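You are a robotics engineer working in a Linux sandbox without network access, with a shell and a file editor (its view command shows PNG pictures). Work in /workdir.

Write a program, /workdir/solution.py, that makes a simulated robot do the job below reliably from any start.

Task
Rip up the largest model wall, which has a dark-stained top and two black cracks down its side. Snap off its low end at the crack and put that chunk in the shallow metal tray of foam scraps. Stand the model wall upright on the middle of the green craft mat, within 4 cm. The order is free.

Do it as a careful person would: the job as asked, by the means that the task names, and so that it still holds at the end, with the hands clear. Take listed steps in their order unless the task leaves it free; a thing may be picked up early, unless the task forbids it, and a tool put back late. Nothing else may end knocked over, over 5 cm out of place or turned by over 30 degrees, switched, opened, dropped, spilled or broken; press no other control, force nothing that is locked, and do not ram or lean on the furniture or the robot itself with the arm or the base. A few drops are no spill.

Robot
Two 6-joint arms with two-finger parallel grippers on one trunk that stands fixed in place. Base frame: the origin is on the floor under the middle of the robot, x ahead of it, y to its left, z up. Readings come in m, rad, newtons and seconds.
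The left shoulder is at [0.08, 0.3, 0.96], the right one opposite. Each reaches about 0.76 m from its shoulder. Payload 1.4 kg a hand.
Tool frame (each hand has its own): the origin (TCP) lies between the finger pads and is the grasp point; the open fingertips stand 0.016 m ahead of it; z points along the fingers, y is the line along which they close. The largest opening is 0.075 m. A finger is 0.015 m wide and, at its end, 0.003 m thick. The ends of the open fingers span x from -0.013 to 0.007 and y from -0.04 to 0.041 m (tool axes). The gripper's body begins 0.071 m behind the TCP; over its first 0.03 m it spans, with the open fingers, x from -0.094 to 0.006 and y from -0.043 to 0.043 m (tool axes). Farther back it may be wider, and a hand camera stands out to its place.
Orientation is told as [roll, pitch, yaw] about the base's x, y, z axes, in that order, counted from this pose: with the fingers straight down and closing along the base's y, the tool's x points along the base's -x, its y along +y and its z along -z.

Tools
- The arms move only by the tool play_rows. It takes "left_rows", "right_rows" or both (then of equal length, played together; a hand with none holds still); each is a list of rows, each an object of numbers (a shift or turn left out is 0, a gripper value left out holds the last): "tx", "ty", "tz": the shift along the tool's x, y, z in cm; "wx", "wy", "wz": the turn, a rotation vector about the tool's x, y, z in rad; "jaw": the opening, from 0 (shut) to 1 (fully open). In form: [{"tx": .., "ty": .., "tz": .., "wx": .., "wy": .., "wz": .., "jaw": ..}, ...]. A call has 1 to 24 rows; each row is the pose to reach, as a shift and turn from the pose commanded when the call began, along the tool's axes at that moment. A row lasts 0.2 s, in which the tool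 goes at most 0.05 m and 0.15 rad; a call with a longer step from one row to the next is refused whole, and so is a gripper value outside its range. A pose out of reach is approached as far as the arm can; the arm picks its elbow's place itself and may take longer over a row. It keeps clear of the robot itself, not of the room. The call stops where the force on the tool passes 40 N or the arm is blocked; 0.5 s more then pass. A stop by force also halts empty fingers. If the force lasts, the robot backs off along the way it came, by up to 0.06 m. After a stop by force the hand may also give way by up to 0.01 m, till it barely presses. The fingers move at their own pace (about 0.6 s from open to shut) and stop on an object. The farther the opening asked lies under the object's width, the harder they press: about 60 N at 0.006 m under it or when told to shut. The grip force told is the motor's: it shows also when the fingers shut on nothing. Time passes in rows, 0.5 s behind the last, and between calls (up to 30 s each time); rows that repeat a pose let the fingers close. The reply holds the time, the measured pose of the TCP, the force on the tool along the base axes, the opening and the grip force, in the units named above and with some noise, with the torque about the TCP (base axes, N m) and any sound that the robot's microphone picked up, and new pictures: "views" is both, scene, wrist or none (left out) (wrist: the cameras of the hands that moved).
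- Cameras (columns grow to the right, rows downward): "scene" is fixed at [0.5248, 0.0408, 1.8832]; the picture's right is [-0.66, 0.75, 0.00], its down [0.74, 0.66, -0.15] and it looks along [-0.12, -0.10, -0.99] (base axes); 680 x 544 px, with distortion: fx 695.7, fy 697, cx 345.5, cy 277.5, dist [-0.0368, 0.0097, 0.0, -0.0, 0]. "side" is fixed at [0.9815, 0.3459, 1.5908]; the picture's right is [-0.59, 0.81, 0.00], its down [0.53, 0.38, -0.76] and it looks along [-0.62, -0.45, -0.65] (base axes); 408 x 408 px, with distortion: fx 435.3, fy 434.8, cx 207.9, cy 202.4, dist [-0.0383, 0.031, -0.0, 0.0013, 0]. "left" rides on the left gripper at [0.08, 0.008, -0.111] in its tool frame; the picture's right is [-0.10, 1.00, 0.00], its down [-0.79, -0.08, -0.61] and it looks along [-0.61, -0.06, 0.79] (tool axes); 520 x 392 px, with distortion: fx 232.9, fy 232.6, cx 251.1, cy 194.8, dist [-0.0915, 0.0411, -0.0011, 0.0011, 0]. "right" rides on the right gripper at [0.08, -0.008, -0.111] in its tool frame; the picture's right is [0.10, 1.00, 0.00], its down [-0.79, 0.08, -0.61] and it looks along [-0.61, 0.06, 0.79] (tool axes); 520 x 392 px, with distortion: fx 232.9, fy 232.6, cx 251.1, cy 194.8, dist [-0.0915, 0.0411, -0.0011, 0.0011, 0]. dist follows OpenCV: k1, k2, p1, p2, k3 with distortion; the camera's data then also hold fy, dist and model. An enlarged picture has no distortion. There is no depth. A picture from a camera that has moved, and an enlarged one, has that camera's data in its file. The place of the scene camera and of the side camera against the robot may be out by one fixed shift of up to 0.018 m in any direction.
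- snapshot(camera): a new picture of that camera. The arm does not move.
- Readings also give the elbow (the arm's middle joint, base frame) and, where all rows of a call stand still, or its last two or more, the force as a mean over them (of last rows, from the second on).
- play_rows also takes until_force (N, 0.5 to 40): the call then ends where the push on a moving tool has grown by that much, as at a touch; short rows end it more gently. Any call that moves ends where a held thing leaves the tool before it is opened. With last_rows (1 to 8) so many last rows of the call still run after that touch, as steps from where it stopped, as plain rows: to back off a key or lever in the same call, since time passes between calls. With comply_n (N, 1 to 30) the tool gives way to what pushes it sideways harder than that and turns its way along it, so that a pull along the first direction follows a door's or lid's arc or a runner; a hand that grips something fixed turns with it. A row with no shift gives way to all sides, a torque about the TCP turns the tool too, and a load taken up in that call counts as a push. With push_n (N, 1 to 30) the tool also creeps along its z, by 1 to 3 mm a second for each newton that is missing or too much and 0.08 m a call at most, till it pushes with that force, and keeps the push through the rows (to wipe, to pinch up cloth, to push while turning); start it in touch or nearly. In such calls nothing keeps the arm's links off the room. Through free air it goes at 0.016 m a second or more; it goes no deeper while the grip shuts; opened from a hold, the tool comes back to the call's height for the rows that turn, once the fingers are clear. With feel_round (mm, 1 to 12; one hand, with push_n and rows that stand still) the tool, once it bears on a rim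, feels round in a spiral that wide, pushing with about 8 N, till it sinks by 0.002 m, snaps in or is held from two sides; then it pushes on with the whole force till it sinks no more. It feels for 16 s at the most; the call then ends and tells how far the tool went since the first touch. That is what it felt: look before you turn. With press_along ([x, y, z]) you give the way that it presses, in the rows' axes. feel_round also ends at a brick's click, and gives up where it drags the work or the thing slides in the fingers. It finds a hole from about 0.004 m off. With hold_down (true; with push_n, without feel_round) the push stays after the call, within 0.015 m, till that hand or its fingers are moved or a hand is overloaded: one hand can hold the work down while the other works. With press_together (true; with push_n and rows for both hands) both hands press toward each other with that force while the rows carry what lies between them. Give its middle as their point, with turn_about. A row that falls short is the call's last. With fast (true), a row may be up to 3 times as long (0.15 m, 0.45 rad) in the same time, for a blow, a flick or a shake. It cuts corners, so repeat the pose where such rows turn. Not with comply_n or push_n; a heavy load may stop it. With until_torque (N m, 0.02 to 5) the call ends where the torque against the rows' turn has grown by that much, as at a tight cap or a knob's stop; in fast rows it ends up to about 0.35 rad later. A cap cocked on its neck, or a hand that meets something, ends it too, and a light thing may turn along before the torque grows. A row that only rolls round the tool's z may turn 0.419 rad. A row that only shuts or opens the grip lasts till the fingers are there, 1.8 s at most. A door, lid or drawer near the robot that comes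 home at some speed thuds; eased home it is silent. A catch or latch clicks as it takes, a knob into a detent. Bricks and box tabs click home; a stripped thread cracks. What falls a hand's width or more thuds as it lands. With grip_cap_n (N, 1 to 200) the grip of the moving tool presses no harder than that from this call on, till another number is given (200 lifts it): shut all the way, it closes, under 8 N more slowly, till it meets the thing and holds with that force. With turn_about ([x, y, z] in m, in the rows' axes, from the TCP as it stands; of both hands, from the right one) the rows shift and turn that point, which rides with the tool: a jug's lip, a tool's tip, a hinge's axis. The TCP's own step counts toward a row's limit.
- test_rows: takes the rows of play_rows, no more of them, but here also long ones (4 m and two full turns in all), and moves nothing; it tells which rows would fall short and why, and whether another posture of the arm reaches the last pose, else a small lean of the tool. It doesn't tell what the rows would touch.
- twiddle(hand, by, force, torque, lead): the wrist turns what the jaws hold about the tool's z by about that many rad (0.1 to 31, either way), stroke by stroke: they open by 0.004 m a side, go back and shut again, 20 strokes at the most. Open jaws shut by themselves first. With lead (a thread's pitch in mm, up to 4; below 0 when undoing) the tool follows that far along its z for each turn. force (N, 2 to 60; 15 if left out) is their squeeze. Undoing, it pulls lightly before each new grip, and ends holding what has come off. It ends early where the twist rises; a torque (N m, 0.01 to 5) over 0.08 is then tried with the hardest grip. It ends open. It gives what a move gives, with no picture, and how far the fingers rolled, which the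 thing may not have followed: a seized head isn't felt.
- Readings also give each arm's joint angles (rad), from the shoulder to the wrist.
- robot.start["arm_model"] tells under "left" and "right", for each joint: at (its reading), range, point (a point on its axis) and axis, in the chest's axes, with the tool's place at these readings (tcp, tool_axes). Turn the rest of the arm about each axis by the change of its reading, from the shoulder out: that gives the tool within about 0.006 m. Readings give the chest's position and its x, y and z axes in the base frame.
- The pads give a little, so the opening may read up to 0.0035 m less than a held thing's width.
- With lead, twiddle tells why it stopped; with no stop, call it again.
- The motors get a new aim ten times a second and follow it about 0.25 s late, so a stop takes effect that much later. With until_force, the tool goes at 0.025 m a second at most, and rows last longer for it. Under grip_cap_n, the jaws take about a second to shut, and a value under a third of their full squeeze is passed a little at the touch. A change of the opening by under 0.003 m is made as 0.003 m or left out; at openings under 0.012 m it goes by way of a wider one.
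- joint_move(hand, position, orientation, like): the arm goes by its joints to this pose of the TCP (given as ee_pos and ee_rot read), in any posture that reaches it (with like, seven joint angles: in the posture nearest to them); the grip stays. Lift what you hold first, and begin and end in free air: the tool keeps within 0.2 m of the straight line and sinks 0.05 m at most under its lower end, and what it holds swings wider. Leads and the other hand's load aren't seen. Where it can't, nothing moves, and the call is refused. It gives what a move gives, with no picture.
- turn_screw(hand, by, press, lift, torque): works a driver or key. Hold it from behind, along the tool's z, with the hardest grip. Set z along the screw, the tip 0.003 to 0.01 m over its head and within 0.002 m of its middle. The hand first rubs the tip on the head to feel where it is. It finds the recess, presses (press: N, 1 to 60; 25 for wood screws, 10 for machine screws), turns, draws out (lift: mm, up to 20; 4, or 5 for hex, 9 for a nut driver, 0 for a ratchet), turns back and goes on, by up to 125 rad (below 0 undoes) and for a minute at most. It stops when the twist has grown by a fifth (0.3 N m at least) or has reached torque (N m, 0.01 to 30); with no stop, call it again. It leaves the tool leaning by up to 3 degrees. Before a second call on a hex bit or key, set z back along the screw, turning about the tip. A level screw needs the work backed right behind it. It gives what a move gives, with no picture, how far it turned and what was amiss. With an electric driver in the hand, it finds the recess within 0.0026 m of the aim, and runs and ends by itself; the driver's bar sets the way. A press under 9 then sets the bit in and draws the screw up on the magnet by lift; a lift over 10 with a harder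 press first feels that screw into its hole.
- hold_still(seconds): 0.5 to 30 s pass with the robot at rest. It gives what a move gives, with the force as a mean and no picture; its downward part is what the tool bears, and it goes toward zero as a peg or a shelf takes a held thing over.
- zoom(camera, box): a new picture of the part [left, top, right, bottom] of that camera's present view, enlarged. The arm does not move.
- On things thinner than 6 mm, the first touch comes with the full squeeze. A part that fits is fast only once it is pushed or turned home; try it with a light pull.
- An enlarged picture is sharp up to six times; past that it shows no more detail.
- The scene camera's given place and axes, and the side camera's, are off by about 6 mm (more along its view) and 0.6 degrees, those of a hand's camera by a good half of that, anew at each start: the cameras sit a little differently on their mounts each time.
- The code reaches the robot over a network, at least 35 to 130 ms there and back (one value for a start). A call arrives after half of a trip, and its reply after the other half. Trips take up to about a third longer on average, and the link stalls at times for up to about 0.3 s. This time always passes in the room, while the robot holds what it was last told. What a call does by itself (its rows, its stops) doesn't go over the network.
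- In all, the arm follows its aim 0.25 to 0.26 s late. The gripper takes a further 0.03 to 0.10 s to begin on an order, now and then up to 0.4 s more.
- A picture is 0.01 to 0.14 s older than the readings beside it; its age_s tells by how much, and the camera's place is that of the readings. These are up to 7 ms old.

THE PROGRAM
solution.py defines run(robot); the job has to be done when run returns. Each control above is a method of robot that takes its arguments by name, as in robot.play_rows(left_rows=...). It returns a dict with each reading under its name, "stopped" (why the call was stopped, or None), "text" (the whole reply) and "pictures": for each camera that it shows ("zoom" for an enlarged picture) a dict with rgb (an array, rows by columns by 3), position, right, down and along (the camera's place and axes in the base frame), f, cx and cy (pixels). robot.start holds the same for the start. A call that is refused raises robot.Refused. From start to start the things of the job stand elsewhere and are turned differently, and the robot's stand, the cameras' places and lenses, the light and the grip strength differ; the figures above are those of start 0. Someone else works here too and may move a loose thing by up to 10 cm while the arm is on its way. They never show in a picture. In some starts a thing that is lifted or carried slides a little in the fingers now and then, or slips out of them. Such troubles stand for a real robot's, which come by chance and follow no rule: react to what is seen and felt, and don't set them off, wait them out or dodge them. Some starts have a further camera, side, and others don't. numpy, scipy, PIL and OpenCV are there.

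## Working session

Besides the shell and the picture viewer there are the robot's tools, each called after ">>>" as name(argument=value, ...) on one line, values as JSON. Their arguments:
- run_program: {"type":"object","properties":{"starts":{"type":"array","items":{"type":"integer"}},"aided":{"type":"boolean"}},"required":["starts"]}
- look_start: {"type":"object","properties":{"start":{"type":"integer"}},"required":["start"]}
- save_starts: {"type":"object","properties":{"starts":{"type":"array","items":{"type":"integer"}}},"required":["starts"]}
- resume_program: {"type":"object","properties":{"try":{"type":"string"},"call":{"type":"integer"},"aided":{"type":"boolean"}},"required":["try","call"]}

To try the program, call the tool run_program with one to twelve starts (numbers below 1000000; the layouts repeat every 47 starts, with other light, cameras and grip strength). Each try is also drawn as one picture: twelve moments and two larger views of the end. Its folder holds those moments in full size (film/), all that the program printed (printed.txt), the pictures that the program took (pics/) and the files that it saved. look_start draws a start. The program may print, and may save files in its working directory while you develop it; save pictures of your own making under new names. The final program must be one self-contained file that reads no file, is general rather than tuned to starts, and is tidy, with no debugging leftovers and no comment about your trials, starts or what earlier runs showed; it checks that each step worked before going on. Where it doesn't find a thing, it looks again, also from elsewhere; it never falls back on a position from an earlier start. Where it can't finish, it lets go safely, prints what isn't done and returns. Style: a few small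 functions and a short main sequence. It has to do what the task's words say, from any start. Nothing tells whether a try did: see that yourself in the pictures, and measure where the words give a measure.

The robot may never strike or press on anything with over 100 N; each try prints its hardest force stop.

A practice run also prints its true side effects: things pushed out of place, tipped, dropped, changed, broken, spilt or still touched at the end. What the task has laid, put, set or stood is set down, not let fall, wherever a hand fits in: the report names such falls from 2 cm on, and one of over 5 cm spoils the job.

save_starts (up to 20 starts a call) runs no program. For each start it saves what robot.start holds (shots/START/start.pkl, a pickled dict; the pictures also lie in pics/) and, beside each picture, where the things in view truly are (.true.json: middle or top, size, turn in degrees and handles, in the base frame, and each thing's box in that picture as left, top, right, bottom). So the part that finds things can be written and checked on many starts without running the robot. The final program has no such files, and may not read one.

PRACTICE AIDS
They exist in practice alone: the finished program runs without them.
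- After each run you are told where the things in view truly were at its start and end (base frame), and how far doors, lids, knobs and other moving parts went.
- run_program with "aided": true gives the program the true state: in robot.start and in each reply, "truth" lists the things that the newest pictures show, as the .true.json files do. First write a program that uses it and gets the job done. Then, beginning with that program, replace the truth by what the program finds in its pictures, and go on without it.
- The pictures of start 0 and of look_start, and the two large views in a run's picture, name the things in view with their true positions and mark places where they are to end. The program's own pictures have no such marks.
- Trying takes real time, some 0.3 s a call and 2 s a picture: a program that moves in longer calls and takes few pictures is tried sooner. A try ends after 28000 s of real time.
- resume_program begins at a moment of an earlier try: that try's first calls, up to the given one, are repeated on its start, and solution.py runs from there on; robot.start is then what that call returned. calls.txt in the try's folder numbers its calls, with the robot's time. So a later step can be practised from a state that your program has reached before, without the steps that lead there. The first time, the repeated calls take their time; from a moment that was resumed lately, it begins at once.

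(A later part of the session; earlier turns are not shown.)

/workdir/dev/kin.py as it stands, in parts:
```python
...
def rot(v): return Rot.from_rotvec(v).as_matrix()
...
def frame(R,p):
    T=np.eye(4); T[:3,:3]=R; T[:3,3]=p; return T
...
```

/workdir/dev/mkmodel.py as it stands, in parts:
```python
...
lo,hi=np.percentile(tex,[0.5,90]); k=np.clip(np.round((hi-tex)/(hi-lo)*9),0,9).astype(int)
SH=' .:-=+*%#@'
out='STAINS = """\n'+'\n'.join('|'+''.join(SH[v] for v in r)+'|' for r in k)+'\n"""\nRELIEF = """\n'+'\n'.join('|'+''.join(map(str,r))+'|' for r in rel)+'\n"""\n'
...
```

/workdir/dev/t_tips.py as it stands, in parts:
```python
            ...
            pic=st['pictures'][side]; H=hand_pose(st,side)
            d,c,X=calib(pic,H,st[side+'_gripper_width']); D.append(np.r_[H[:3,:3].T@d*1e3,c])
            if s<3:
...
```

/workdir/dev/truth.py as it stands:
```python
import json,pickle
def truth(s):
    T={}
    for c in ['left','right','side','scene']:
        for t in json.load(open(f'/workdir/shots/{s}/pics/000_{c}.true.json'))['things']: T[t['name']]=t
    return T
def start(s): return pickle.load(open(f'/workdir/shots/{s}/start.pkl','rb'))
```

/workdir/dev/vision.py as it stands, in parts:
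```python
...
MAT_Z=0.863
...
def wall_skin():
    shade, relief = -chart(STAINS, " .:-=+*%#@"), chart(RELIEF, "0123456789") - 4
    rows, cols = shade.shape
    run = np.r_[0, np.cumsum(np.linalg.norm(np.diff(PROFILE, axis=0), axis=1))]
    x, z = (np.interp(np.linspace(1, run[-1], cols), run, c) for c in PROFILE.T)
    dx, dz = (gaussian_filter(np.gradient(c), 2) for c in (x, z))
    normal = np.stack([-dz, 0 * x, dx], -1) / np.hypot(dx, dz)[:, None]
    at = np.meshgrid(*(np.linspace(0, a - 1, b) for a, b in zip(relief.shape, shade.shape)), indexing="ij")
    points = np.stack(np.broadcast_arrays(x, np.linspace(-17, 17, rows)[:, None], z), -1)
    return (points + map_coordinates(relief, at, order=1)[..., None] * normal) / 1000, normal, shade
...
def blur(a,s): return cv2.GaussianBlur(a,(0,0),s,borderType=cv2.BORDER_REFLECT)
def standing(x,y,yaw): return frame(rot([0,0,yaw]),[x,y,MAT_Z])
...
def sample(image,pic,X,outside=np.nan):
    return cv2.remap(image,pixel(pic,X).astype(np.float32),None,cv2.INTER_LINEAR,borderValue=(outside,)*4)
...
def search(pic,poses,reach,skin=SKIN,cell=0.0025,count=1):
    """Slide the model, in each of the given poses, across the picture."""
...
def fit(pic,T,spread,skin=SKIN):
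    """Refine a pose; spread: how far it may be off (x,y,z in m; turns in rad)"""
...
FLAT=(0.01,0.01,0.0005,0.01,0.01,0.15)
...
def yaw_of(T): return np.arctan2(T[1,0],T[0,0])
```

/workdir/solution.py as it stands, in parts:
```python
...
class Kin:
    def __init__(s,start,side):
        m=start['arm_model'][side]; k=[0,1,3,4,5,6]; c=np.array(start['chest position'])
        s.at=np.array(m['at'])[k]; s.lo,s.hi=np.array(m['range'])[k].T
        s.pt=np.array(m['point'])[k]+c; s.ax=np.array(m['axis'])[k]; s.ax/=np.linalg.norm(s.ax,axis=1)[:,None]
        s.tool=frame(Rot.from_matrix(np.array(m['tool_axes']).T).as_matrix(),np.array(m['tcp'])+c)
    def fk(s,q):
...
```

View /workdir/dev/tmp.png

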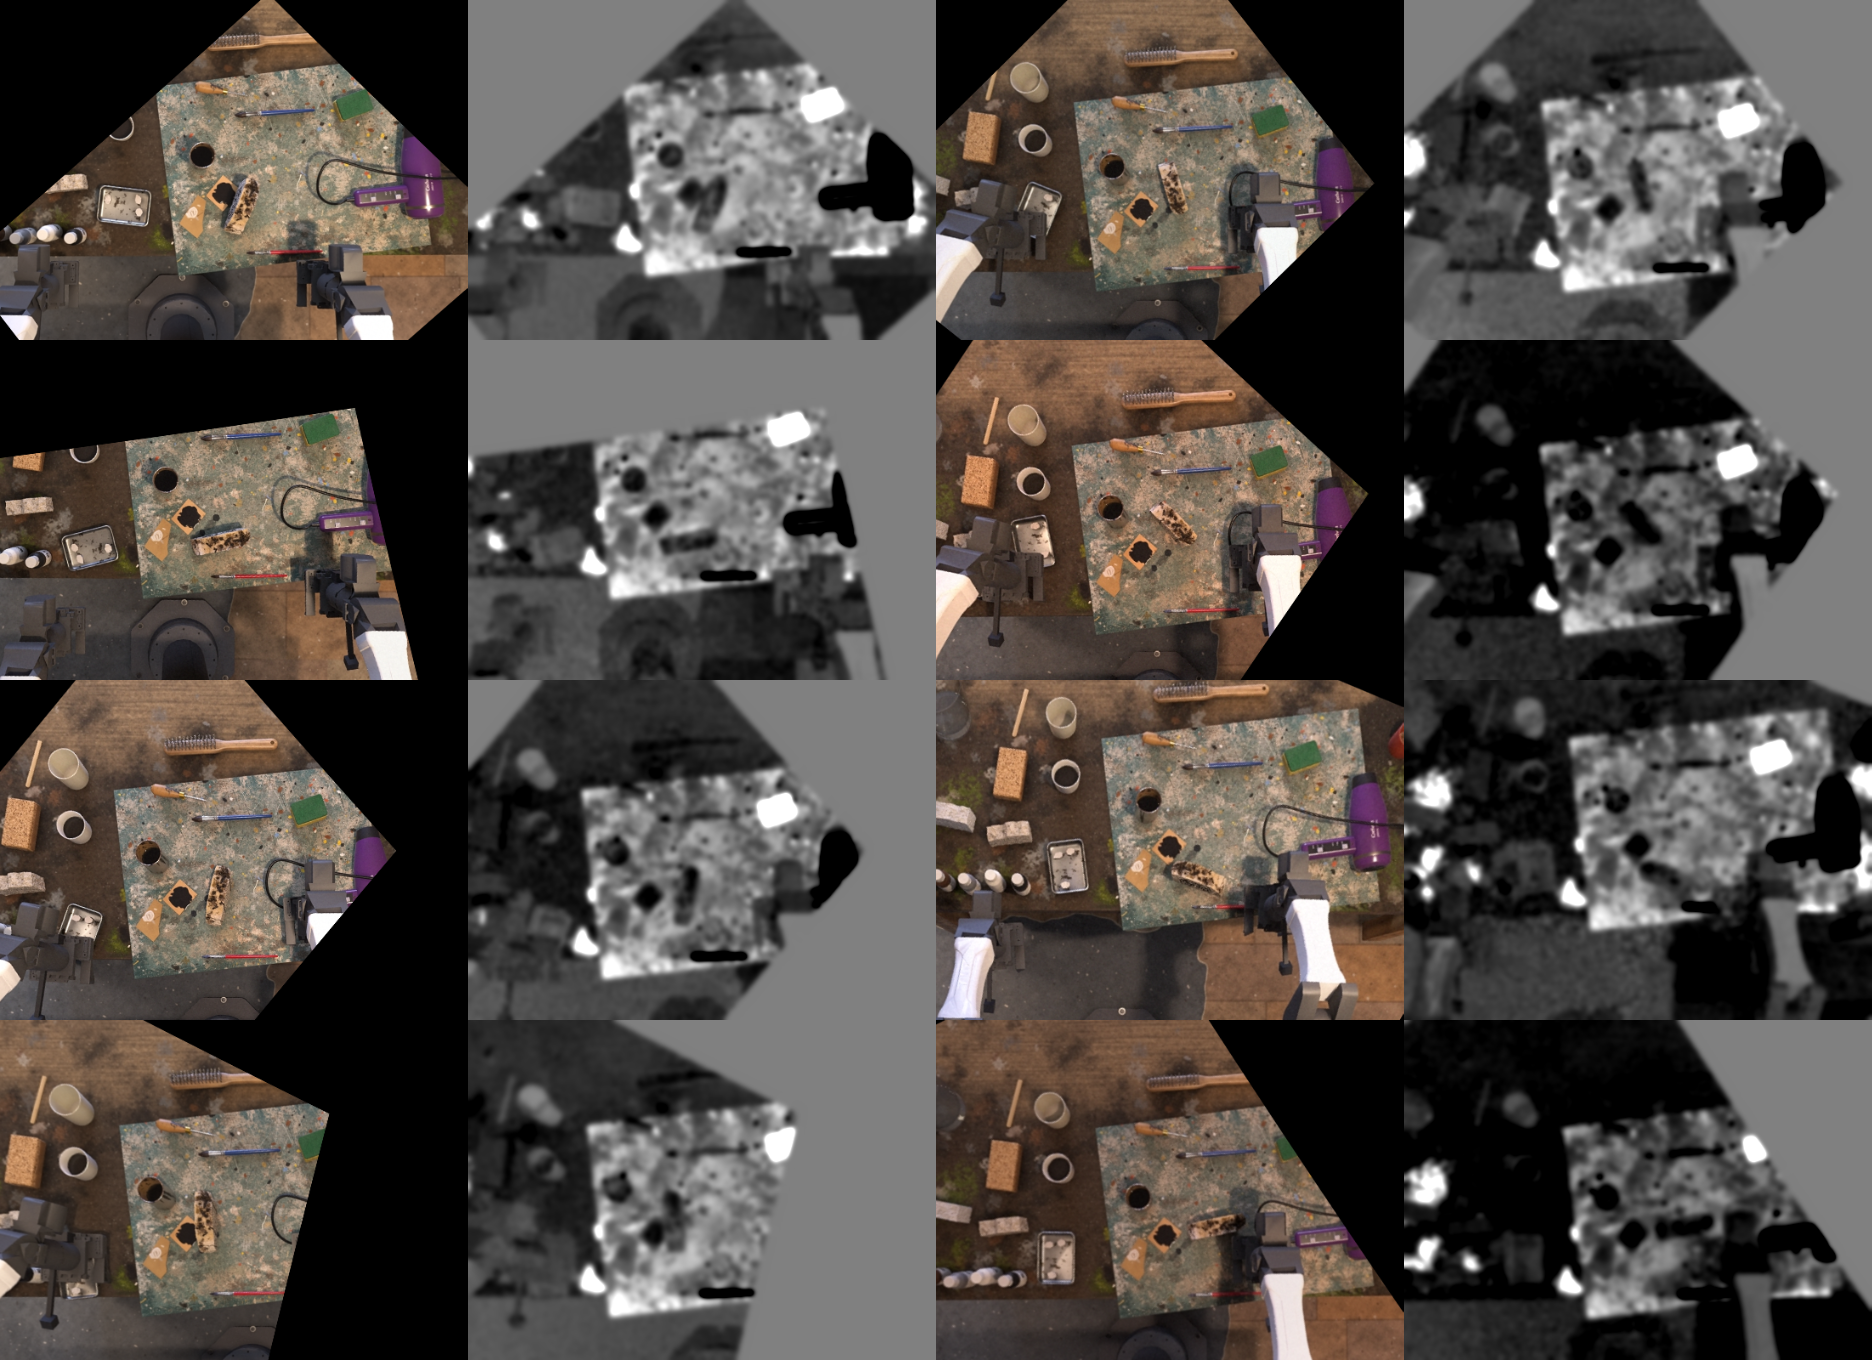

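```bash
cd /workdir/dev; cat >> vision.py <<'E'

def plan_view(pic,centre,half,cell,z):
    n=int(half/cell); steps=np.arange(-n,n+1)*cell
    grid=np.stack(np.broadcast_arrays(centre[0]+steps[None,:],centre[1]+steps[:,None],z),-1)
    colour=blur(np.log(pic['rgb'].astype(np.float32)+10),0.4*pic['f']*cell/(pic['position'][2]-z))
    return grid,sample(colour,pic,grid)

def find_rectangle(pic,centre,half,z,size,corner,cell,band,tint,full):
    grid,view=plan_view(pic,centre,half,cell,z)
    feature=view@np.float32(tint); seen=np.isfinite(feature).astype(np.float32); feature=np.nan_to_num(feature)
    best=(-1,None)
    n=int((np.hypot(*size)/2+band)/cell)
    xy=np.stack(np.meshgrid(*[np.arange(-n,n+1)*cell]*2),-1)
    inner=cv2.erode(seen,np.ones((2*int(band/cell)+3,)*2))
    smooth=blur(feature,band/cell/2)
    gx,gy=(cv2.Sobel(smooth,-1,*d)/8*band/cell/full for d in ((1,0),(0,1)))
    k=inner/np.maximum(1,np.hypot(gx,gy)); gx*=k; gy*=k
    for yaw in np.radians(np.arange(0,180,2)):
        q=np.abs(xy@rot([0,0,yaw])[:2,:2])-(np.array(size)/2-corner)
        dist=(np.linalg.norm(np.maximum(q,0),axis=-1)+np.minimum(q.max(-1),0)-corner)/cell
        ring=np.maximum(0,1-np.abs(dist)); ny,nx=np.gradient(-dist)
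        score=(cv2.filter2D(gx,-1,nx*ring,borderType=cv2.BORDER_CONSTANT)+cv2.filter2D(gy,-1,ny*ring,borderType=cv2.BORDER_CONSTANT))/ring.sum()
        i=np.unravel_index(score.argmax(),score.shape)
        if score[i]>best[0]: best=(score[i],frame(rot([0,0,yaw]),grid[i]),score)
    return best+(grid,)
E
cat > t_mat.py <<'E'
from vision import *
from truth import *
import time
E=[];F=[]
for s in range(60):
    st=start(s); T=truth(s); pic=st['pictures']['scene']; t=time.time()
    _,W=fit(pic,search(pic,[standing(*T['model wall']['centre'][:2],np.radians(T['model wall']['yaw']))],0.05)[0][1],FLAT)
    off=W[:2,3]-T['model wall']['centre'][:2]
    a,M,_,_=find_rectangle(pic,(0.6,-0.15),0.6,MAT_Z,(0.6,0.45),0,0.005,0.015,(-0.62,1,-0.38),0.03)
    b,R,sc,grid=find_rectangle(pic,(0.55,0.15),0.35,0.878,(0.12,0.085),0.012,0.002,0.006,(-0.8,0,1),0.08)
    e=(M[:2,3]-T['middle of the craft mat']['top'][:2]-off)*1e3; f=(R[:2,3]-T['scrap tray']['centre'][:2]-off)*1e3
    E.append(e);F.append(f)
    print(s,f'{a:.2f}',e.round(),round(np.degrees(yaw_of(M))),f'{b:.2f}',f.round(),round((np.degrees(yaw_of(R))-T['scrap tray']['yaw']+90)%180-90),end=' | ' if s%3<2 else '\n')
print(np.median(E,0),np.std(E,0),np.median(F,0),time.time()-t)
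E
python3 t_mat.py
```

```text
0 0.42 [-11.  55.] 94 0.83 [1. 1.] 1 | 1 0.56 [-5.  3.] 96 0.97 [-1.  3.] 1 | 2 0.57 [-1.  8.] 96 0.95 [3. 5.] -1
3 0.47 [-5.  4.] 96 0.82 [0. 4.] -1 | 4 0.52 [-3.  3.] 96 0.73 [1. 1.] 0 | 5 0.55 [-3.  6.] 98 0.98 [-2.  2.] 0
6 0.41 [-5.  7.] 96 0.72 [3. 1.] 3 | 7 0.45 [-5.  8.] 96 0.80 [-1.  7.] 0 | 8 0.31 [61. 82.] 6 0.98 [4. 1.] -1
9 0.44 [-9.  4.] 94 0.89 [1. 5.] -1 | 10 0.50 [-4.  7.] 96 0.95 [1. 3.] 1 | 11 0.62 [-3.  9.] 96 0.82 [ 3. -3.] 0
12 0.47 [-3.  5.] 94 0.89 [5. 5.] 1 | 13 0.51 [-2.  5.] 96 0.73 [ 170. -140.] -1 | 14 0.44 [-6.  5.] 96 0.99 [3. 3.] 0
15 0.47 [-4.  5.] 98 0.75 [-1. -0.] 0 | 16 0.55 [-2.  6.] 96 0.98 [2. 4.] -1 | 17 0.57 [-1. -0.] 96 0.98 [ 4. -0.] 0
18 0.50 [-6.  9.] 96 0.94 [ 3. -6.] 0 | 19 0.44 [-8.  3.] 96 0.92 [2. 3.] -1 | 20 0.62 [-2.  7.] 96 0.98 [0. 4.] 0
21 0.50 [-3.  2.] 96 0.74 [7. 0.] -3 | 22 0.48 [ 5. -6.] 98 0.78 [5. 6.] -1 | 23 0.68 [-4.  4.] 96 0.85 [3. 1.] 1
24 0.54 [-6.  5.] 96 0.94 [1. 3.] 1 | 25 0.43 [-7.  3.] 96 0.75 [4. 3.] 1 | 26 0.50 [-2.  7.] 96 0.72 [4. 6.] -1
27 0.46 [-4.  5.] 98 0.80 [-2.  1.] 3 | 28 0.49 [-4.  7.] 96 0.98 [4. 1.] 0 | 29 0.50 [-4.  4.] 96 0.82 [3. 5.] -2
30 0.51 [-3.  4.] 96 0.71 [ 180. -119.] 3 | 31 0.53 [4. 0.] 98 0.93 [2. 5.] 0 | 32 0.53 [-1.  4.] 98 0.91 [3. 2.] 0
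33 0.42 [-2.  6.] 96 0.73 [ 285. -144.] 4 | 34 0.67 [-4.  8.] 96 0.97 [3. 1.] -1 | 35 0.46 [-2.  3.] 96 0.99 [6. 1.] -1
36 0.53 [-8.  4.] 96 0.90 [3. 3.] -2 | 37 0.47 [-6. 10.] 96 0.86 [-3.  7.] 0 | 38 0.43 [-6.  4.] 94 0.91 [5. 2.] 0
39 0.48 [ 1. 12.] 98 0.89 [-3. -1.] 2 | 40 0.66 [-3.  9.] 96 0.86 [ 3. -4.] 0 | 41 0.41 [-3.  6.] 98 0.74 [ 279. -122.] 35
42 0.61 [-2.  9.] 96 0.85 [-4.  4.] 1 | 43 0.40 [-7. -4.] 96 0.87 [4. 3.] -4 | 44 0.50 [-6.  7.] 96 0.92 [-4.  3.] 1
45 0.51 [-6.  8.] 96 0.97 [-2.  3.] -1 | 46 0.62 [-1.  2.] 96 0.91 [2. 0.] -1 | 47 0.48 [-4.  2.] 96 0.89 [5. 3.] 1
48 0.49 [-8. 11.] 96 0.96 [1. 4.] -1 | 49 0.46 [-8.  5.] 96 0.98 [2. 5.] -1 | 50 0.53 [-3.  7.] 96 0.84 [3. 5.] -1
51 0.47 [-4.  8.] 96 0.72 [3. 4.] 2 | 52 0.55 [-3.  3.] 96 0.97 [5. 3.] -2 | 53 0.43 [-7.  3.] 96 0.79 [ 4. -3.] 5
54 0.64 [-2.  3.] 96 0.79 [1. 1.] 0 | 55 0.48 [-7.  2.] 96 0.96 [3. 1.] -1 | 56 0.44 [-3. 11.] 96 0.98 [ 2. -0.] 1
57 0.46 [-3.  8.] 96 0.90 [2. 5.] -1 | 58 0.64 [-5.  7.] 96 0.78 [6. 3.] -2 | 59 0.40 [-4.  6.] 96 0.91 [3. 3.] -1
[-3.673257    5.08191868] [ 8.73010048 12.08347768] [2.61248287 2.68401474] 1.5789923667907715
```

```bash
cd /workdir; cat > dev/head.py <<'E'
"""Snap the low end off the model wall, put it in the scrap tray, stand the wall on the mat's middle."""
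import cv2
import numpy as np
from scipy.ndimage import gaussian_filter, map_coordinates
from scipy.optimize import least_squares
from scipy.spatial.transform import Rotation

MAT_Z, MAT_SIZE = 0.863, (0.60, 0.45)
TRAY_FLOOR, TRAY_RIM, TRAY_SIZE = 0.864, 0.879, (0.12, 0.085)

# The wall's frame: origin under its middle, x towards the high end, z up. PROFILE (mm) runs from
# the foot of the low end over the top; STAINS and RELIEF (mm + 4) chart that strip.
PROFILE = np.array([(-71, 0), (-68, 16), (-62, 30), (-41, 44), (-22, 52), (16, 58), (46, 53), (58, 46)])
E
cat > dev/body.py <<'E'
# Outline of a fingertip (tool frame, mm, y counted from the pad): from, to, way into the finger.
FINGERTIP = [((6, 0, 15.5), (-2, 0, 16), (0, 1, 0)), ((-3, -0.2, 15), (-25, 0.6, -6), (0, 1, 0)),
             ((7, 3.5, 14), (7, 6, 0), (0, -1, 0)), ((7.4, 0.8, 16.4), (7.4, 1.8, 16.4), (-0.7, 0, -0.7))]
FINGERS_DOWN = np.diag([-1.0, 1.0, -1.0])
UP = np.array([0.0, 0.0, 1.0])
deg = np.radians


class Unfinished(Exception):
    """A step could not be done."""


# ---------------------------------------------------------------- geometry

def rot(vector):
    return cv2.Rodrigues(np.array(vector, float))[0]


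def rotvec(R):
    return Rotation.from_matrix(R).as_rotvec()


def frame(R, p):
    T = np.eye(4)
    T[:3, :3], T[:3, 3] = R, p
    return T


def moved(T, shift):
    return frame(T[:3, :3], T[:3, 3] + shift)


def turned(T, vector, about):
    return frame(rot(vector), about - rot(vector) @ about) @ T


def carry(T, points):
    return np.asarray(points) @ T[:3, :3].T + T[:3, 3]


def unit(v):
    return v / np.linalg.norm(v, axis=-1, keepdims=True)


def gap(A, B):
    return np.linalg.norm(A[:3, 3] - B[:3, 3])


def yaw_of(T):
    return np.arctan2(T[1, 0], T[0, 0])


def standing(place, yaw):
    return frame(rot(yaw * UP), [place[0], place[1], MAT_Z])


def tool_pose(point, camera_side, tilt, lean=0.0):
    """Hand with its camera towards the heading camera_side, tilted back over that camera."""
    return frame(rot((camera_side - np.pi) * UP) @ rot([lean, 0, 0]) @ rot([0, -tilt, 0]) @ FINGERS_DOWN, point)


def waypoints(A, B, step, turn):
    shift, spin = B[:3, 3] - A[:3, 3], rotvec(B[:3, :3] @ A[:3, :3].T)
    n = int(max(np.linalg.norm(shift) / step, np.linalg.norm(spin) / turn)) + 1
    return [frame(rot(spin * t) @ A[:3, :3], A[:3, 3] + shift * t) for t in np.arange(1, n + 1) / n]


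# ---------------------------------------------------------------- vision

def blur(image, sigma):
    return cv2.GaussianBlur(image, (0, 0), sigma, borderType=cv2.BORDER_REFLECT)


def pixel(pic, points):
    d = (points - pic["position"]) @ np.c_[pic["right"], pic["down"], pic["along"]]
    p = d[..., :2] / np.maximum(d[..., 2:], 1e-3)
    k1, k2 = pic.get("dist", (0, 0))[:2]
    r2 = np.minimum((p ** 2).sum(-1, keepdims=True), 2)
    return p * (1 + k1 * r2 + k2 * r2 ** 2) * [pic["f"], pic.get("fy", pic["f"])] + [pic["cx"], pic["cy"]]


def sample(image, pic, points):
    """Image values at a grid of points in space; NaN outside the picture."""
    return cv2.remap(image, pixel(pic, points).astype(np.float32), None, cv2.INTER_LINEAR,
                     borderValue=(np.nan,) * 4)


def shades(pic, near, grain):
    """Log brightness, smoothed to a grain given in metres at the point near."""
    grey = cv2.cvtColor(pic["rgb"], cv2.COLOR_RGB2GRAY).astype(np.float32)
    return blur(np.log(grey + 12), max(0.3, pic["f"] * grain / np.linalg.norm(near - pic["position"])))


def chart(text, scale):
    return np.array([[scale.index(c) for c in line[1:-1]] for line in text.strip().splitlines()], float)


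def wall_skin():
    """Points, normals and brightness of the wall's top and low end."""
    shade, relief = -chart(STAINS, " .:-=+*%#@"), chart(RELIEF, "0123456789") - 4
    rows, cols = shade.shape
    run = np.r_[0, np.cumsum(np.linalg.norm(np.diff(PROFILE, axis=0), axis=1))]
    x, z = (np.interp(np.linspace(1, run[-1], cols), run, c) for c in PROFILE.T)
    dx, dz = (gaussian_filter(np.gradient(c), 2) for c in (x, z))
    normal = np.stack([-dz, 0 * x, dx], -1) / np.hypot(dx, dz)[:, None]
    at = np.meshgrid(*(np.linspace(0, a - 1, b) for a, b in zip(relief.shape, shade.shape)), indexing="ij")
    points = np.stack(np.broadcast_arrays(x, np.linspace(-17, 17, rows)[:, None], z), -1)
    return (points + map_coordinates(relief, at, order=1)[..., None] * normal) / 1000, normal, shade


def facing(pic, T, skin):
    """How squarely the camera sees each point of the skin."""
    points, normal, _ = skin
    return np.clip((unit(pic["position"] - carry(T, points)) * (normal @ T[:3, :3].T)).sum(-1) - 0.15, 0, 0.6)


def search(pic, poses, reach, skin, cell=0.0025, half=40):
    """Slide the skin over the picture in each of the poses; gives the shifted poses, best first."""
    points, _, shade = skin
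    middle, eye, side = points.mean((0, 1)), pic["position"], 2 * half + 1
    centre = carry(poses[0], middle)
    ray = unit(centre - eye)
    across = unit(np.cross(pic["down"], ray))
    axes = np.array([across, np.cross(ray, across)])
    n = int(reach / cell) + half
    plane = centre + np.stack(np.meshgrid(*[np.arange(-n, n + 1) * cell] * 2), -1) @ axes
    image = sample(shades(pic, centre, 0.4 * cell), pic, plane)
    seen, image = np.isfinite(image).astype(np.float32), np.nan_to_num(image)
    image = (image - blur(image, 3.5) / (blur(seen, 3.5) + 1e-6)) * seen
    found = []
    for T in poses:
        T = moved(T, centre - carry(T, middle))
        rays, weight = carry(T, points) - eye, facing(pic, T, skin)
        flat = rays / (rays @ ray)[..., None] @ axes.T * np.linalg.norm(centre - eye) / cell
        cells = (np.clip(np.round(flat).astype(int) + half, 0, side - 1) @ [1, side]).ravel()
        mask, pattern = (np.bincount(cells, v.ravel(), side ** 2).reshape(side, side).astype(np.float32)
                         for v in (weight, weight * shade))
        pattern, mask = pattern / (mask + 1e-6), np.minimum(mask, 0.5)
        pattern -= blur(pattern * mask, 3.5) / (blur(mask, 3.5) + 1e-6)
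        energy = (cv2.filter2D(image ** 2, -1, mask) + 0.002 * mask.sum()) * (pattern ** 2 * mask).sum()
        score = (cv2.filter2D(image, -1, pattern * mask) / np.sqrt(energy + 1e-9))[half:-half, half:-half]
        i, j = np.unravel_index(score.argmax(), score.shape)
        way = plane[i + half, j + half] - eye
        found.append((score[i, j], moved(T, eye + way * (centre[2] - eye[2]) / way[2] - centre)))
    return [T for _, T in sorted(found, key=lambda f: -f[0])]


def fit(pic, T, spread, skin):
    """Refine a pose that may be off by spread (three shifts, three turns); gives likeness and pose."""
    points, _, shade = skin
    centre = carry(T, points.mean((0, 1)))
    image, spread, p = shades(pic, centre, 0.0007), np.array(spread), np.zeros(6)

    def pose(p):
        return moved(turned(T, p[3:] * spread[3:], centre), p[:3] * spread[:3])

    def detail(values):
        sharp, broad = (blur(values * weight, s) / (blur(weight, s) + 1e-6) for s in (fine, 4.5))
        d = ((sharp - broad) * np.sqrt(weight)).ravel()
        return d / (np.linalg.norm(d) + 1e-9)

    def misfit(p):
        u, v = pixel(pic, carry(pose(p), points)).transpose(2, 0, 1)
        values = map_coordinates(image, [v, u], order=1, mode="nearest", output=float)
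        return np.r_[detail(values) - model, 0.03 * p]

    for fine in (1.8, 0.6):
        weight = facing(pic, pose(p), skin) * np.isfinite(sample(image, pic, carry(pose(p), points)))
        model = detail(shade)
        p = least_squares(misfit, p, max_nfev=15, ftol=1e-4).x
    return (1 - 0.5 * (misfit(p)[:-6] ** 2).sum()) * min(1, weight.sum() / 100), pose(p)


def plan_view(pic, centre, half, cell, z):
    """The picture as seen from straight above, on the level z: grid points and log colours."""
    steps = np.arange(-half, half, cell)
    grid = np.stack(np.broadcast_arrays(centre[0] + steps[None, :], centre[1] + steps[:, None], z), -1)
    grain = 0.4 * pic["f"] * cell / np.linalg.norm(pic["position"] - grid.mean((0, 1)))
    return grid, sample(blur(np.log(pic["rgb"].astype(np.float32) + 10), grain), pic, grid)


def rectangle(size, corner, cell, yaw):
    """Signed distance, in cells, from a rounded rectangle; negative inside."""
    n = int(np.hypot(*size) / 2 / cell) + 6
    xy = np.stack(np.meshgrid(*[np.arange(-n, n + 1) * cell] * 2), -1)
    q = np.abs(xy @ rot(yaw * UP)[:2, :2]) - (np.array(size) / 2 - corner)
    return (np.linalg.norm(np.maximum(q, 0), axis=-1) + np.minimum(q.max(-1), 0) - corner) / cell


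def correlate(image, kernel):
    return cv2.filter2D(np.nan_to_num(image), -1, kernel, borderType=cv2.BORDER_CONSTANT)


def best_place(grid, score_at, turn):
    """The score and pose where score_at(yaw) peaks."""
    peaks = []
    for yaw in np.arange(0, np.pi, turn):
        score = score_at(yaw)
        peaks.append((score.max(), frame(rot(yaw * UP), grid.reshape(-1, 3)[score.argmax()])))
    return max(peaks, key=lambda peak: peak[0])


def see_mat(pic, cell=0.005):
    """The mat is the rectangle of its size that covers the most green and the least else."""
    grid, view = plan_view(pic, (0.6, -0.15), 0.6, cell, MAT_Z)
    green = view @ np.float32([-0.62, 1, -0.38])
    low, high = np.nanpercentile(green, [25, 85])
    vote = np.clip((green - (low + high) / 2) / (0.25 * (high - low)), -1, 1)
    area = np.prod(MAT_SIZE) / cell ** 2
    return best_place(grid, lambda yaw: correlate(vote, np.clip(0.5 - rectangle(MAT_SIZE, 0, cell, yaw), 0, 1)) / area,
                      deg(1.5))


def see_tray(pic, near, reach, cell=0.002):
    """The tray is a rounded rectangle whose outline is bluer and brighter within than without."""
    grid, view = plan_view(pic, near, reach + 0.08, cell, TRAY_RIM)
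    steel = blur(view @ np.float32([-0.8, 0, 1]), 1.5)
    slopes = np.array(np.gradient(steel)) / 0.027
    slopes /= np.maximum(1, np.hypot(*slopes))

    def score_at(yaw):
        distance = rectangle(TRAY_SIZE, 0.012, cell, yaw)
        ring = np.maximum(0, 1 - np.abs(distance))
        return sum(correlate(s, n * ring) for s, n in zip(slopes, np.gradient(-distance))) / ring.sum()

    return best_place(grid, score_at, deg(4))


def camera_shift(pics, hand, opening):
    """How far the fingertips appear from where they are read, in the tool frame."""
    t, points, inward = np.linspace(0, 1, 16)[:, None], [], []
    for side in (-1, 1):
        for a, b, n in np.array(FINGERTIP) / 1000 * [1, side, 1]:
            points.append(a + t * (b - a) + [0, side * opening / 2, 0])
            inward.append(0 * t + n)
    points, inward, shift = np.vstack(points), np.vstack(inward), np.zeros(3)
    image = np.mean([shades(pic, pic["position"] + 0.15 * pic["along"], 0.0003) for pic in pics], 0)
    for step, n, span in ((0.001, 14, 1.0), (0.00025, 6, 0.5)):
        tries = shift + np.stack(np.meshgrid(*[np.arange(-n, n + 1) * step] * 3), -1).reshape(-1, 1, 3)
        outer, inner = (sample(image, pics[-1], carry(hand, points + tries + k * inward)) for k in (-span, span))
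        contrast = np.tanh(3 * np.nan_to_num(outer - inner)).mean(-1)
        shift = tries[contrast.argmax(), 0]
    return contrast.max(), shift


# ---------------------------------------------------------------- arms

class Arm:
    """One arm: its kinematics, the pose last commanded and the latest readings."""

    def __init__(self, robot, side):
        self.robot, self.side, self.reply = robot, side, robot.start
        model, joints = robot.start["arm_model"][side], [0, 1, 3, 4, 5, 6]
        chest = frame(np.array(robot.start["chest axes"]).T, robot.start["chest position"])
        self.rest = np.array(model["at"])[joints]
        self.low, self.high = np.array(model["range"])[joints].T
        self.points = carry(chest, np.array(model["point"])[joints])
        self.axes = unit(np.array(model["axis"])[joints] @ chest[:3, :3].T)
        self.tool = chest @ frame(Rotation.from_matrix(np.array(model["tool_axes"]).T).as_matrix(), model["tcp"])
        self.aim = self.pose
        self.eye_shift = np.zeros(3)

    @property
    def pose(self):
        turn = Rotation.from_euler("xyz", self.reply[self.side + "_ee_rot"]).as_matrix()
        return frame(turn @ FINGERS_DOWN, self.reply[self.side + "_ee_pos"])

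    @property
    def opening(self):
        return self.reply[self.side + "_gripper_width"]

    def slack(self, goal):
        """The least room (rad) that any joint has left at the goal; negative if out of reach."""
        q = self.rest
        for _ in range(30):
            T, points, axes = np.eye(4), [], []
            for axis, point, angle in zip(self.axes, self.points, q - self.rest):
                points.append(carry(T, point))
                axes.append(T[:3, :3] @ axis)
                T = T @ turned(np.eye(4), axis * angle, point)
            T = T @ self.tool
            miss = np.r_[goal[:3, 3] - T[:3, 3], 0.2 * cv2.Rodrigues(goal[:3, :3] @ T[:3, :3].T)[0].ravel()]
            if np.linalg.norm(miss) < 0.001:
                return np.min(np.minimum(q - self.low, self.high - q) - [0, 0, 0.3, 0, 0, 0])
            J = np.c_[np.cross(axes, T[:3, 3] - points), 0.2 * np.array(axes)].T
            step = J.T @ np.linalg.solve(J @ J.T + 1e-4 * np.eye(6), miss)
            q = np.clip(q + step * min(1, 0.5 / np.abs(step).max()), self.low, self.high)
        return -1.0

    def play(self, path, jaw=None, **options):
        """Run through poses; gives why the arm was stopped, or None."""
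        for i in range(0, len(path), 24):
            shifts = [np.linalg.inv(self.aim) @ T for T in path[i:i + 24]]
            rows = [dict(zip(("tx", "ty", "tz", "wx", "wy", "wz"), np.r_[100 * D[:3, 3], rotvec(D[:3, :3])].tolist()),
                         **({} if jaw is None else {"jaw": jaw})) for D in shifts]
            self.reply = self.robot.play_rows(**{self.side + "_rows": rows}, **options)
            self.aim = self.aim @ shifts[-1]
            if self.reply["stopped"] or gap(self.aim, self.pose) > 0.025:
                print('   !!', self.side, self.reply["stopped"], (self.pose[:3, 3] - self.aim[:3, 3]).round(3), self.reply[self.side + '_force'])  # DEBUG
                self.aim = self.pose
            if self.reply["stopped"]:
                return self.reply["stopped"]
        return None

    def go(self, *goals, step=0.03, turn=0.12, **options):
        path = [self.aim]
        for goal in goals:
            path += waypoints(path[-1], goal, step, turn)
        return self.play(path[1:], **options)

    def settle(self, goal, within):
        """Make up for the joints' friction until the hand is read at the goal."""
        for _ in range(6):
            if gap(self.pose, goal) < within:
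                return
            lag = frame(goal[:3, :3] @ self.pose[:3, :3].T @ self.aim[:3, :3], self.aim[:3, 3] + goal[:3, 3] - self.pose[:3, 3])
            if gap(lag, goal) > 0.018 or self.go(lag, step=0.01):
                return

    def grip(self, jaw):
        self.play([self.aim], jaw=jaw)

    def look(self, box=None):
        """A picture from the hand's camera, placed so that it agrees with the fingertips."""
        pic = self.robot.snapshot(camera=self.side)["pictures"][self.side] if box is None else \
            self.robot.zoom(camera=self.side, box=box)["pictures"]["zoom"]
        return dict(pic, position=pic["position"] - self.pose[:3, :3] @ self.eye_shift)
E
cat > dev/job1.py <<'E'


WALL = wall_skin()
FLAT = (0.01, 0.01, 0.0005, 0.01, 0.01, 0.15)
FREE = (0.015, 0.015, 0.015, 0.05, 0.05, 0.1)
HOLD = tool_pose([0.025, 0, 0.038], 0, deg(45))
PINCH = tool_pose([-0.0745, 0, 0.020], np.pi, deg(45))


def show(tag, T):
    print(tag, (T[:3, 3] * 1e3).round(1), np.degrees(Rotation.from_matrix(T[:3, :3]).as_euler('xyz')).round(1))


def tell(robot, tag):
    r = robot.snapshot(camera='scene')
    for t in r.get('truth', []):
        if t['name'] in ('model wall', 'cracked wall end'):
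            print('   truth', tag, t['name'], t['centre'], t['yaw'], t['tilt'])


def park(arm):
    y = 0.36 if arm.side == "left" else -0.36
    arm.go(moved(arm.aim, max(0, 0.98 - arm.aim[2, 3]) * UP), tool_pose([0.30, y, 1.03], np.pi, deg(25)), step=0.04)


def find_wall(robot):
    pic = robot.snapshot(camera="scene")["pictures"]["scene"]
    poses = search(pic, [standing((0.55, -0.1), a) for a in deg(np.arange(0, 360, 6))], 0.3, WALL)
    return max((fit(pic, T, FLAT, WALL) for T in poses[:5]), key=lambda f: f[0])


def eye_wall(arm, W, reach, turns=(0, -0.1, 0.1)):
    pic = arm.look()
    poses = search(pic, [W @ frame(rot(a * UP), 0) for a in turns], reach, WALL)
    return fit(pic, poses[0], FREE, WALL)


def reachable(arm, G):
    return arm.slack(G) > 0.08 and arm.slack(moved(G, 0.07 * UP)) > 0


def plan_turn(arm, W, spot):
    yaws = deg(np.arange(0, 360, 15))
    good = [a for a in yaws if reachable(arm, standing(spot, a) @ HOLD)]
    far = lambda a: min(abs((a - b + np.pi) % (2 * np.pi) - np.pi) for b in good)
    best = None
    for side in (0, np.pi):
        for tilt in deg([30, 15, 45, 0, 55, -15]):
            for lean in deg([0, 10, -10, 20, -20]):
                take = tool_pose([0.005, 0, 0.04], side, tilt, lean)
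                if reachable(arm, W @ take):
                    put = tool_pose([0.005, 0, 0.04], side, tilt)
                    for a in sorted(yaws, key=lambda a: far(a) + 0.01 * abs(a - deg(230))):
                        if reachable(arm, standing(spot, a) @ put):
                            cost = (far(a) > 0) + far(a) + 2 * abs(lean) + 0.1 * abs(tilt - deg(25))
                            if best is None or cost < best[0]:
                                best = (cost, take, standing(spot, a) @ put, np.degrees([side, tilt, lean, a]))
                            break
                    break
    print('plan', best[0], best[3])
    return best[1:3]


def take_wall(arm, W, grasp):
    arm.go(moved(W @ grasp, 0.08 * UP), step=0.04)
    s, V = eye_wall(arm, W, 0.06)
    show(f'wrist {s:.2f}', V)
    level = frame(rot(yaw_of(V) * UP) @ grasp[:3, :3], carry(V, grasp[:3, 3]))
    arm.go(moved(level, 0.06 * UP), level, step=0.015)
    arm.settle(level, 0.004)
    arm.grip(0)
    print('grip', arm.opening, (arm.pose[:3, 3] - level[:3, 3]).round(4))
    return level[:3, 3] - (W @ grasp)[:3, 3]


def run(robot):
    left, right = Arm(robot, "left"), Arm(robot, "right")
    park(left), park(right)
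    pics = [robot.start["pictures"]["left"], left.look()]
    pic = robot.snapshot(camera="scene")["pictures"]["scene"]
    s, mat = see_mat(pic); show(f'mat {s:.2f}', mat)
    s, tray = see_tray(pic, (0.55, 0.15), 0.27); show(f'tray {s:.2f}', tray)
    off = np.zeros(3)
    for _ in range(4):
        s, W = find_wall(robot); show(f'wall {s:.2f}', W)
        if reachable(right, moved(W, off * [1, 1, 0]) @ HOLD):
            break
        take, put = plan_turn(right, moved(W, off * [1, 1, 0]), mat[:3, 3] + off + [-0.10, 0.04, 0])
        d = take_wall(right, moved(W, off * [1, 1, 0]), take)
        put = moved(put, d)
        off = off * [1, 1, 0] + d
        right.go(moved(right.pose, 0.035 * UP), moved(put, 0.035 * UP), moved(put, -0.008 * UP), step=0.015, turn=0.1)
        right.grip(1)
        right.go(moved(right.aim, 0.09 * UP), step=0.02)
        park(right)
    off = off * [1, 1, 0] + take_wall(right, moved(W, off * [1, 1, 0]), HOLD)
    tell(robot, 'held')
    P = moved(standing(mat[:3, 3] + [-0.135, 0.07, 0], deg(277)), off)
    right.go(moved(right.pose, 0.035 * UP), moved(P @ HOLD, 0.035 * UP), moved(P @ HOLD, -0.004 * UP), step=0.015, turn=0.1)
    tell(robot, 'at spot')
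    W = right.pose @ np.linalg.inv(HOLD); show('by right', W)
    W = standing(W[:3, 3], yaw_of(W))
    print('slack', left.slack(W @ PINCH), left.slack(moved(W @ PINCH, 0.07 * UP)), right.slack(right.pose))
    back = -W[:3, 0]
    left.go(moved(W @ PINCH, 0.10 * UP + 0.04 * back), moved(W @ PINCH, 0.08 * UP + 0.02 * back), step=0.04)
    pics.append(left.look())
    for p in pics: print('cal', camera_shift([dict(pics[-1], rgb=p['rgb'])], left.pose, left.opening))
    s, left.eye_shift = camera_shift(pics, left.pose, left.opening); print('cal', s, left.eye_shift)
    for h, b in ((0.055, 0.015), (0.03, 0.01), (0.015, 0.005), (0, 0), (0, 0)):
        s, W = eye_wall(left, W, 0.03, (0,)) if h > 0.05 else fit(left.look(), W, FREE, WALL)
        show(f'left {s:.2f}', W); show('    rel', np.linalg.inv(W) @ left.pose @ frame(PINCH[:3, :3].T, 0))
        left.look([130, 20, 390, 240])
        G = moved(W @ PINCH, h * UP + b * back)
        left.go(G, step=0.01); left.settle(G, 0.0015)
    left.grip(0)
    print('pinch', left.opening, right.opening, left.reply['left_force'], left.reply['right_force'])
    left.look([130, 20, 390, 240]); tell(robot, 'pinched')
    for cam in ('scene', 'side'):
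        p = robot.start['pictures'][cam]; u, v = pixel(p, carry(W, [-0.04, 0, 0.03]) - off * [1, 1, 0])
        robot.zoom(camera=cam, box=[int(u - 50), int(v - 50), int(u + 50), int(v + 50)])
    A = left.aim; crack = carry(W, [-0.059, 0.018, 0.02])
    for a in (5, 10, 15, 20, 25):
        left.go(turned(A, -deg(a) * UP, crack), turn=0.05)
        r = left.reply
        print(a, left.opening, right.opening, r['left_force'], r['left_moment'], r['right_force'], r['right_moment'], [l for l in r['text'].splitlines() if 'sound' in l or 'heard' in l], np.degrees(rotvec(left.pose[:3, :3] @ left.aim[:3, :3].T)).round(1))
        tell(robot, 'bend')
    left.go(moved(left.aim, 0.03 * back + 0.01 * UP), step=0.01)
    print('pulled', left.opening, right.opening, left.reply['left_force']); tell(robot, 'pulled'); left.look()
E
cat dev/head.py dev/model.txt dev/body.py dev/job1.py > solution.py
cat > dev/t_mat.py <<'E'
import sys; sys.path.insert(0,'/workdir')
from solution import *
from truth import *
import time
E=[];F=[]
for s in range(60):
    st=start(s); T=truth(s); pic=st['pictures']['scene']; t=time.time()
    _,W=fit(pic,search(pic,[standing(T['model wall']['centre'][:2],np.radians(T['model wall']['yaw']))],0.05,WALL)[0],FLAT,WALL)
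    off=W[:2,3]-T['model wall']['centre'][:2]
    a,M=see_mat(pic)
    e=(M[:2,3]-T['middle of the craft mat']['top'][:2]-off)*1e3
    E.append(e)
    print(s,f'{a:.2f}',e.round(),round(np.degrees(yaw_of(M))),end=' | ' if s%6<5 else '\n')
print(np.median(E,0),np.std(E,0),time.time()-t)
E
cd dev; python3 t_mat.py
```

```text
0 0.49 [-6.  5.] 96 | 1 0.43 [-5.  3.] 98 | 2 0.56 [-1.  8.] 98 | 3 0.41 [-5.  4.] 96 | 4 0.40 [-3.  3.] 98 | 5 0.45 [-3.  6.] 98
6 0.39 [-0.  2.] 96 | 7 0.45 [0. 8.] 98 | 8 0.45 [1. 2.] 98 | 9 0.43 [-4.  4.] 96 | 10 0.48 [-4.  2.] 98 | 11 0.49 [2. 4.] 98
12 0.42 [-3.  5.] 96 | 13 0.43 [-2.  5.] 98 | 14 0.50 [-6.  5.] 96 | 15 0.39 [-4. -0.] 98 | 16 0.47 [-2.  1.] 98 | 17 0.48 [-1.  5.] 98
18 0.42 [-1.  4.] 98 | 19 0.44 [-8.  3.] 96 | 20 0.53 [-2.  7.] 98 | 21 0.41 [-3.  2.] 96 | 22 0.56 [-0.  4.] 96 | 23 0.49 [ 1. -1.] 98
24 0.45 [-1.  5.] 98 | 25 0.42 [-7.  3.] 96 | 26 0.49 [-2.  7.] 98 | 27 0.44 [-4. -0.] 98 | 28 0.47 [1. 2.] 98 | 29 0.43 [-4.  4.] 96
30 0.43 [-3.  4.] 96 | 31 0.51 [4. 5.] 98 | 32 0.50 [4. 4.] 98 | 33 0.44 [-2.  1.] 98 | 34 0.47 [1. 3.] 98 | 35 0.40 [-2.  3.] 96
36 0.44 [-3.  4.] 96 | 37 0.42 [-6.  5.] 98 | 38 0.48 [-6.  4.] 95 | 39 0.49 [1. 7.] 99 | 40 0.48 [2. 4.] 98 | 41 0.44 [-3.  6.] 98
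42 0.47 [-2.  9.] 98 | 43 0.40 [-2.  6.] 96 | 44 0.45 [-6.  2.] 96 | 45 0.42 [-1.  8.] 98 | 46 0.41 [-1.  2.] 98 | 47 0.45 [-4.  2.] 96
48 0.48 [-3.  6.] 98 | 49 0.44 [-3.  5.] 98 | 50 0.45 [-3.  2.] 98 | 51 0.40 [-4.  3.] 96 | 52 0.49 [2. 3.] 96 | 53 0.35 [-7.  3.] 95
54 0.54 [-2.  3.] 98 | 55 0.48 [-2.  2.] 96 | 56 0.42 [2. 6.] 98 | 57 0.48 [-3.  3.] 98 | 58 0.44 [-5.  2.] 96 | 59 0.42 [1. 1.] 98
[-2.45284912  3.59839793] [2.68561721 2.05258182] 0.8078835010528564
```

>>> run_program(starts=[1], aided=true)

```text
start 1: the program ran to its end; ended at 47 s after 54 calls; force stops 0; side effects: wall is still touched; wall/end is still touched; picture: runs/008_start1/film.png
truly, at the start (base frame, m): cracked wall end middle [0.592, -0.066, 0.88], turned -105.0 degrees; scrap tray middle [0.488, 0.176, 0.871], turned 7.0 degrees; model wall middle [0.575, -0.128, 0.895], turned -105.0 degrees; middle of the craft mat top [0.612, -0.204, 0.863], turned 90.0 degrees; red paint brush middle [0.409, -0.182, 0.867], turned 91.0 degrees; black paint bottle middle [0.45, 0.3, 0.909], turned 65.0 degrees; lid middle [0.45, 0.3, 0.953], turned 65.0 degrees; white paint bottle middle [0.458, 0.358, 0.909], turned 77.0 degrees; lid middle [0.458, 0.358, 0.953], turned 77.0 degrees; grey paint bottle middle [0.45, 0.416, 0.909], turned 89.0 degrees; foam offcut middle [0.452, 0.181, 0.869], turned -82.0 degrees; dryer speed switch middle [0.537, -0.426, 0.91], slid to 0.0 (shut 0.0, open 0.02); lid middle [0.45, 0.416, 0.953], turned 89.0 degrees; foam offcut middle [0.461, 0.153, 0.869], turned -83.0 degrees; umber paint bottle middle [0.458, 0.474, 0.909], turned 101.0 degrees; craft mat middle [0.612, -0.204, 0.861], turned 90.0 degrees
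truly, at the end (base frame, m): cracked wall end middle [0.466, -0.035, 0.883], turned -109.0 degrees; scrap tray middle [0.488, 0.176, 0.871], turned 7.0 degrees; model wall middle [0.472, -0.13, 0.896], turned -84.0 degrees; middle of the craft mat top [0.612, -0.204, 0.863], turned 90.0 degrees; long palette middle [0.493, 0.034, 0.864], turned 90.0 degrees; red paint brush middle [0.409, -0.182, 0.867], turned 91.0 degrees; square palette middle [0.545, -0.037, 0.864], turned 89.0 degrees; craft mat middle [0.612, -0.204, 0.861], turned 90.0 degrees; rinse tin middle [0.628, 0.015, 0.901], turned 90.0 degrees; foam offcut middle [0.461, 0.153, 0.869], turned -83.0 degrees; foam offcut middle [0.529, 0.17, 0.869], turned -83.0 degrees; foam offcut middle [0.452, 0.181, 0.869], turned -82.0 degrees; dryer heat switch middle [0.531, -0.374, 0.902], slid to 0.01 (shut 0.0, open 0.02); blue mop brush middle [0.736, -0.16, 0.868], turned 94.0 degrees; dryer speed switch middle [0.537, -0.426, 0.91], slid to 0.0 (shut 0.0, open 0.02); awl middle [0.786, -0.039, 0.871], turned -99.0 degrees
truly, parts that move: dryer speed switch slides from 0 (shut) to 20 (open) mm: 0 at the start, 0 to 0 on the way, 0 at the end; dryer heat switch slides from 0 (shut) to 20 (open) mm: 10 at the start, 10 to 10 on the way, 10 at the end
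.88] -106.0 0
   truth held model wall [0.574, -0.128, 0.895] -106.0 0
   truth at spot cracked wall end [0.465, -0.069, 0.88] -83.0 1
   truth at spot model wall [0.473, -0.132, 0.896] -83.0 1
by right [ 473.2 -126.9  860.3] [ -0.7  -0.3 -83.4]
slack 0.9693978060367556 0.7966371280921167 0.40988498555025
cal (np.float32(0.83928466), array([-0.0045 ,  0.00175, -0.00225]))
cal (np.float32(0.6423129), array([-0.00425,  0.002  , -0.00275]))
cal (np.float32(0.9153243), array([-0.0045 ,  0.00175, -0.00275]))
cal 0.9036477 [-0.0045   0.00175 -0.0025 ]
left 0.87 [ 478.1 -148.4  878.1] [  3.1  -4.6 -81.3]
    rel [-113.1    4.1   96.4] [-3.   4.5 -2.4]
left 0.85 [ 478.1 -146.5  880.9] [  3.9  -5.1 -80.3]
    rel [-82.7   6.7  73. ] [-0.6  0.3 -1. ]
left 0.83 [ 475.  -149.8  880.8] [  2.9  -5.8 -81.2]
    rel [-83.3   3.4  52.2] [1.1 0.7 0.6]
left 0.82 [ 473.  -150.   881.3] [  2.3  -6.4 -81.9]
    rel [-77.7   1.8  36. ] [0.8 0.5 0.6]
left 0.84 [ 469.8 -149.5  881.5] [  1.4  -6.1 -83.3]
    rel [-73.6   1.5  19.8] [ 1.3 -0.5  1.3]
pinch 0.0363 0.0362 [-0.5, 1.0, 1.3] [5.2, -1.5, 1.1]
   truth pinched cracked wall end [0.465, -0.068, 0.88] -84.0 1
   truth pinched model wall [0.473, -0.132, 0.896] -83.0 1
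5 0.0364 0.0362 [-6.9, 2.7, 0.2] [0.03, 0.09, 0.44] [4.6, 0.5, 0.3] [-0.06, -0.09, -0.32] [] [0.4 0.  2.2]
   truth bend cracked wall end [0.467, -0.067, 0.881] -86.0 1
   truth bend model wall [0.473, -0.131, 0.896] -84.0 2
10 0.0365 0.0362 [-6.8, 1.8, 0.3] [0.04, 0.1, 0.74] [3.8, 0.5, 0.9] [-0.08, -0.02, -0.62] [] [0.9 0.3 3.4]
   truth bend cracked wall end [0.469, -0.065, 0.882] -90.0 1
   truth bend model wall [0.473, -0.131, 0.897] -86.0 2
15 0.0367 0.0362 [-8.7, 2.5, 0.7] [0.14, 0.06, 0.77] [3.0, 1.9, 1.2] [-0.12, 0.03, -0.72] [] [1.  0.  2.8]
   truth bend cracked wall end [0.47, -0.063, 0.882] -96.0 2
   truth bend model wall [0.473, -0.13, 0.897] -86.0 3
20 0.036 0.0362 [-7.4, 3.1, 0.4] [0.04, -0.05, 0.1] [4.9, -0.1, 1.1] [0.07, 0.01, 0.01] [] [ 1.  -1.2  1.2]
   truth bend cracked wall end [0.471, -0.061, 0.882] -103.0 1
   truth bend model wall [0.472, -0.13, 0.897] -84.0 1
25 0.036 0.0362 [2.7, -1.7, 0.7] [0.1, -0.03, 0.09] [4.1, 0.0, 1.0] [0.08, 0.1, -0.03] [] [ 0.4 -1.7  0.7]
   truth bend cracked wall end [0.473, -0.061, 0.883] -108.0 2
   truth bend model wall [0.472, -0.13, 0.896] -84.0 1
pulled 0.036 0.0362 [10.7, -5.4, 0.2]
   truth pulled cracked wall end [0.466, -0.035, 0.883] -109.0 3
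   truth pulled model wall [0.472, -0.13, 0.896] -84.0 1
```

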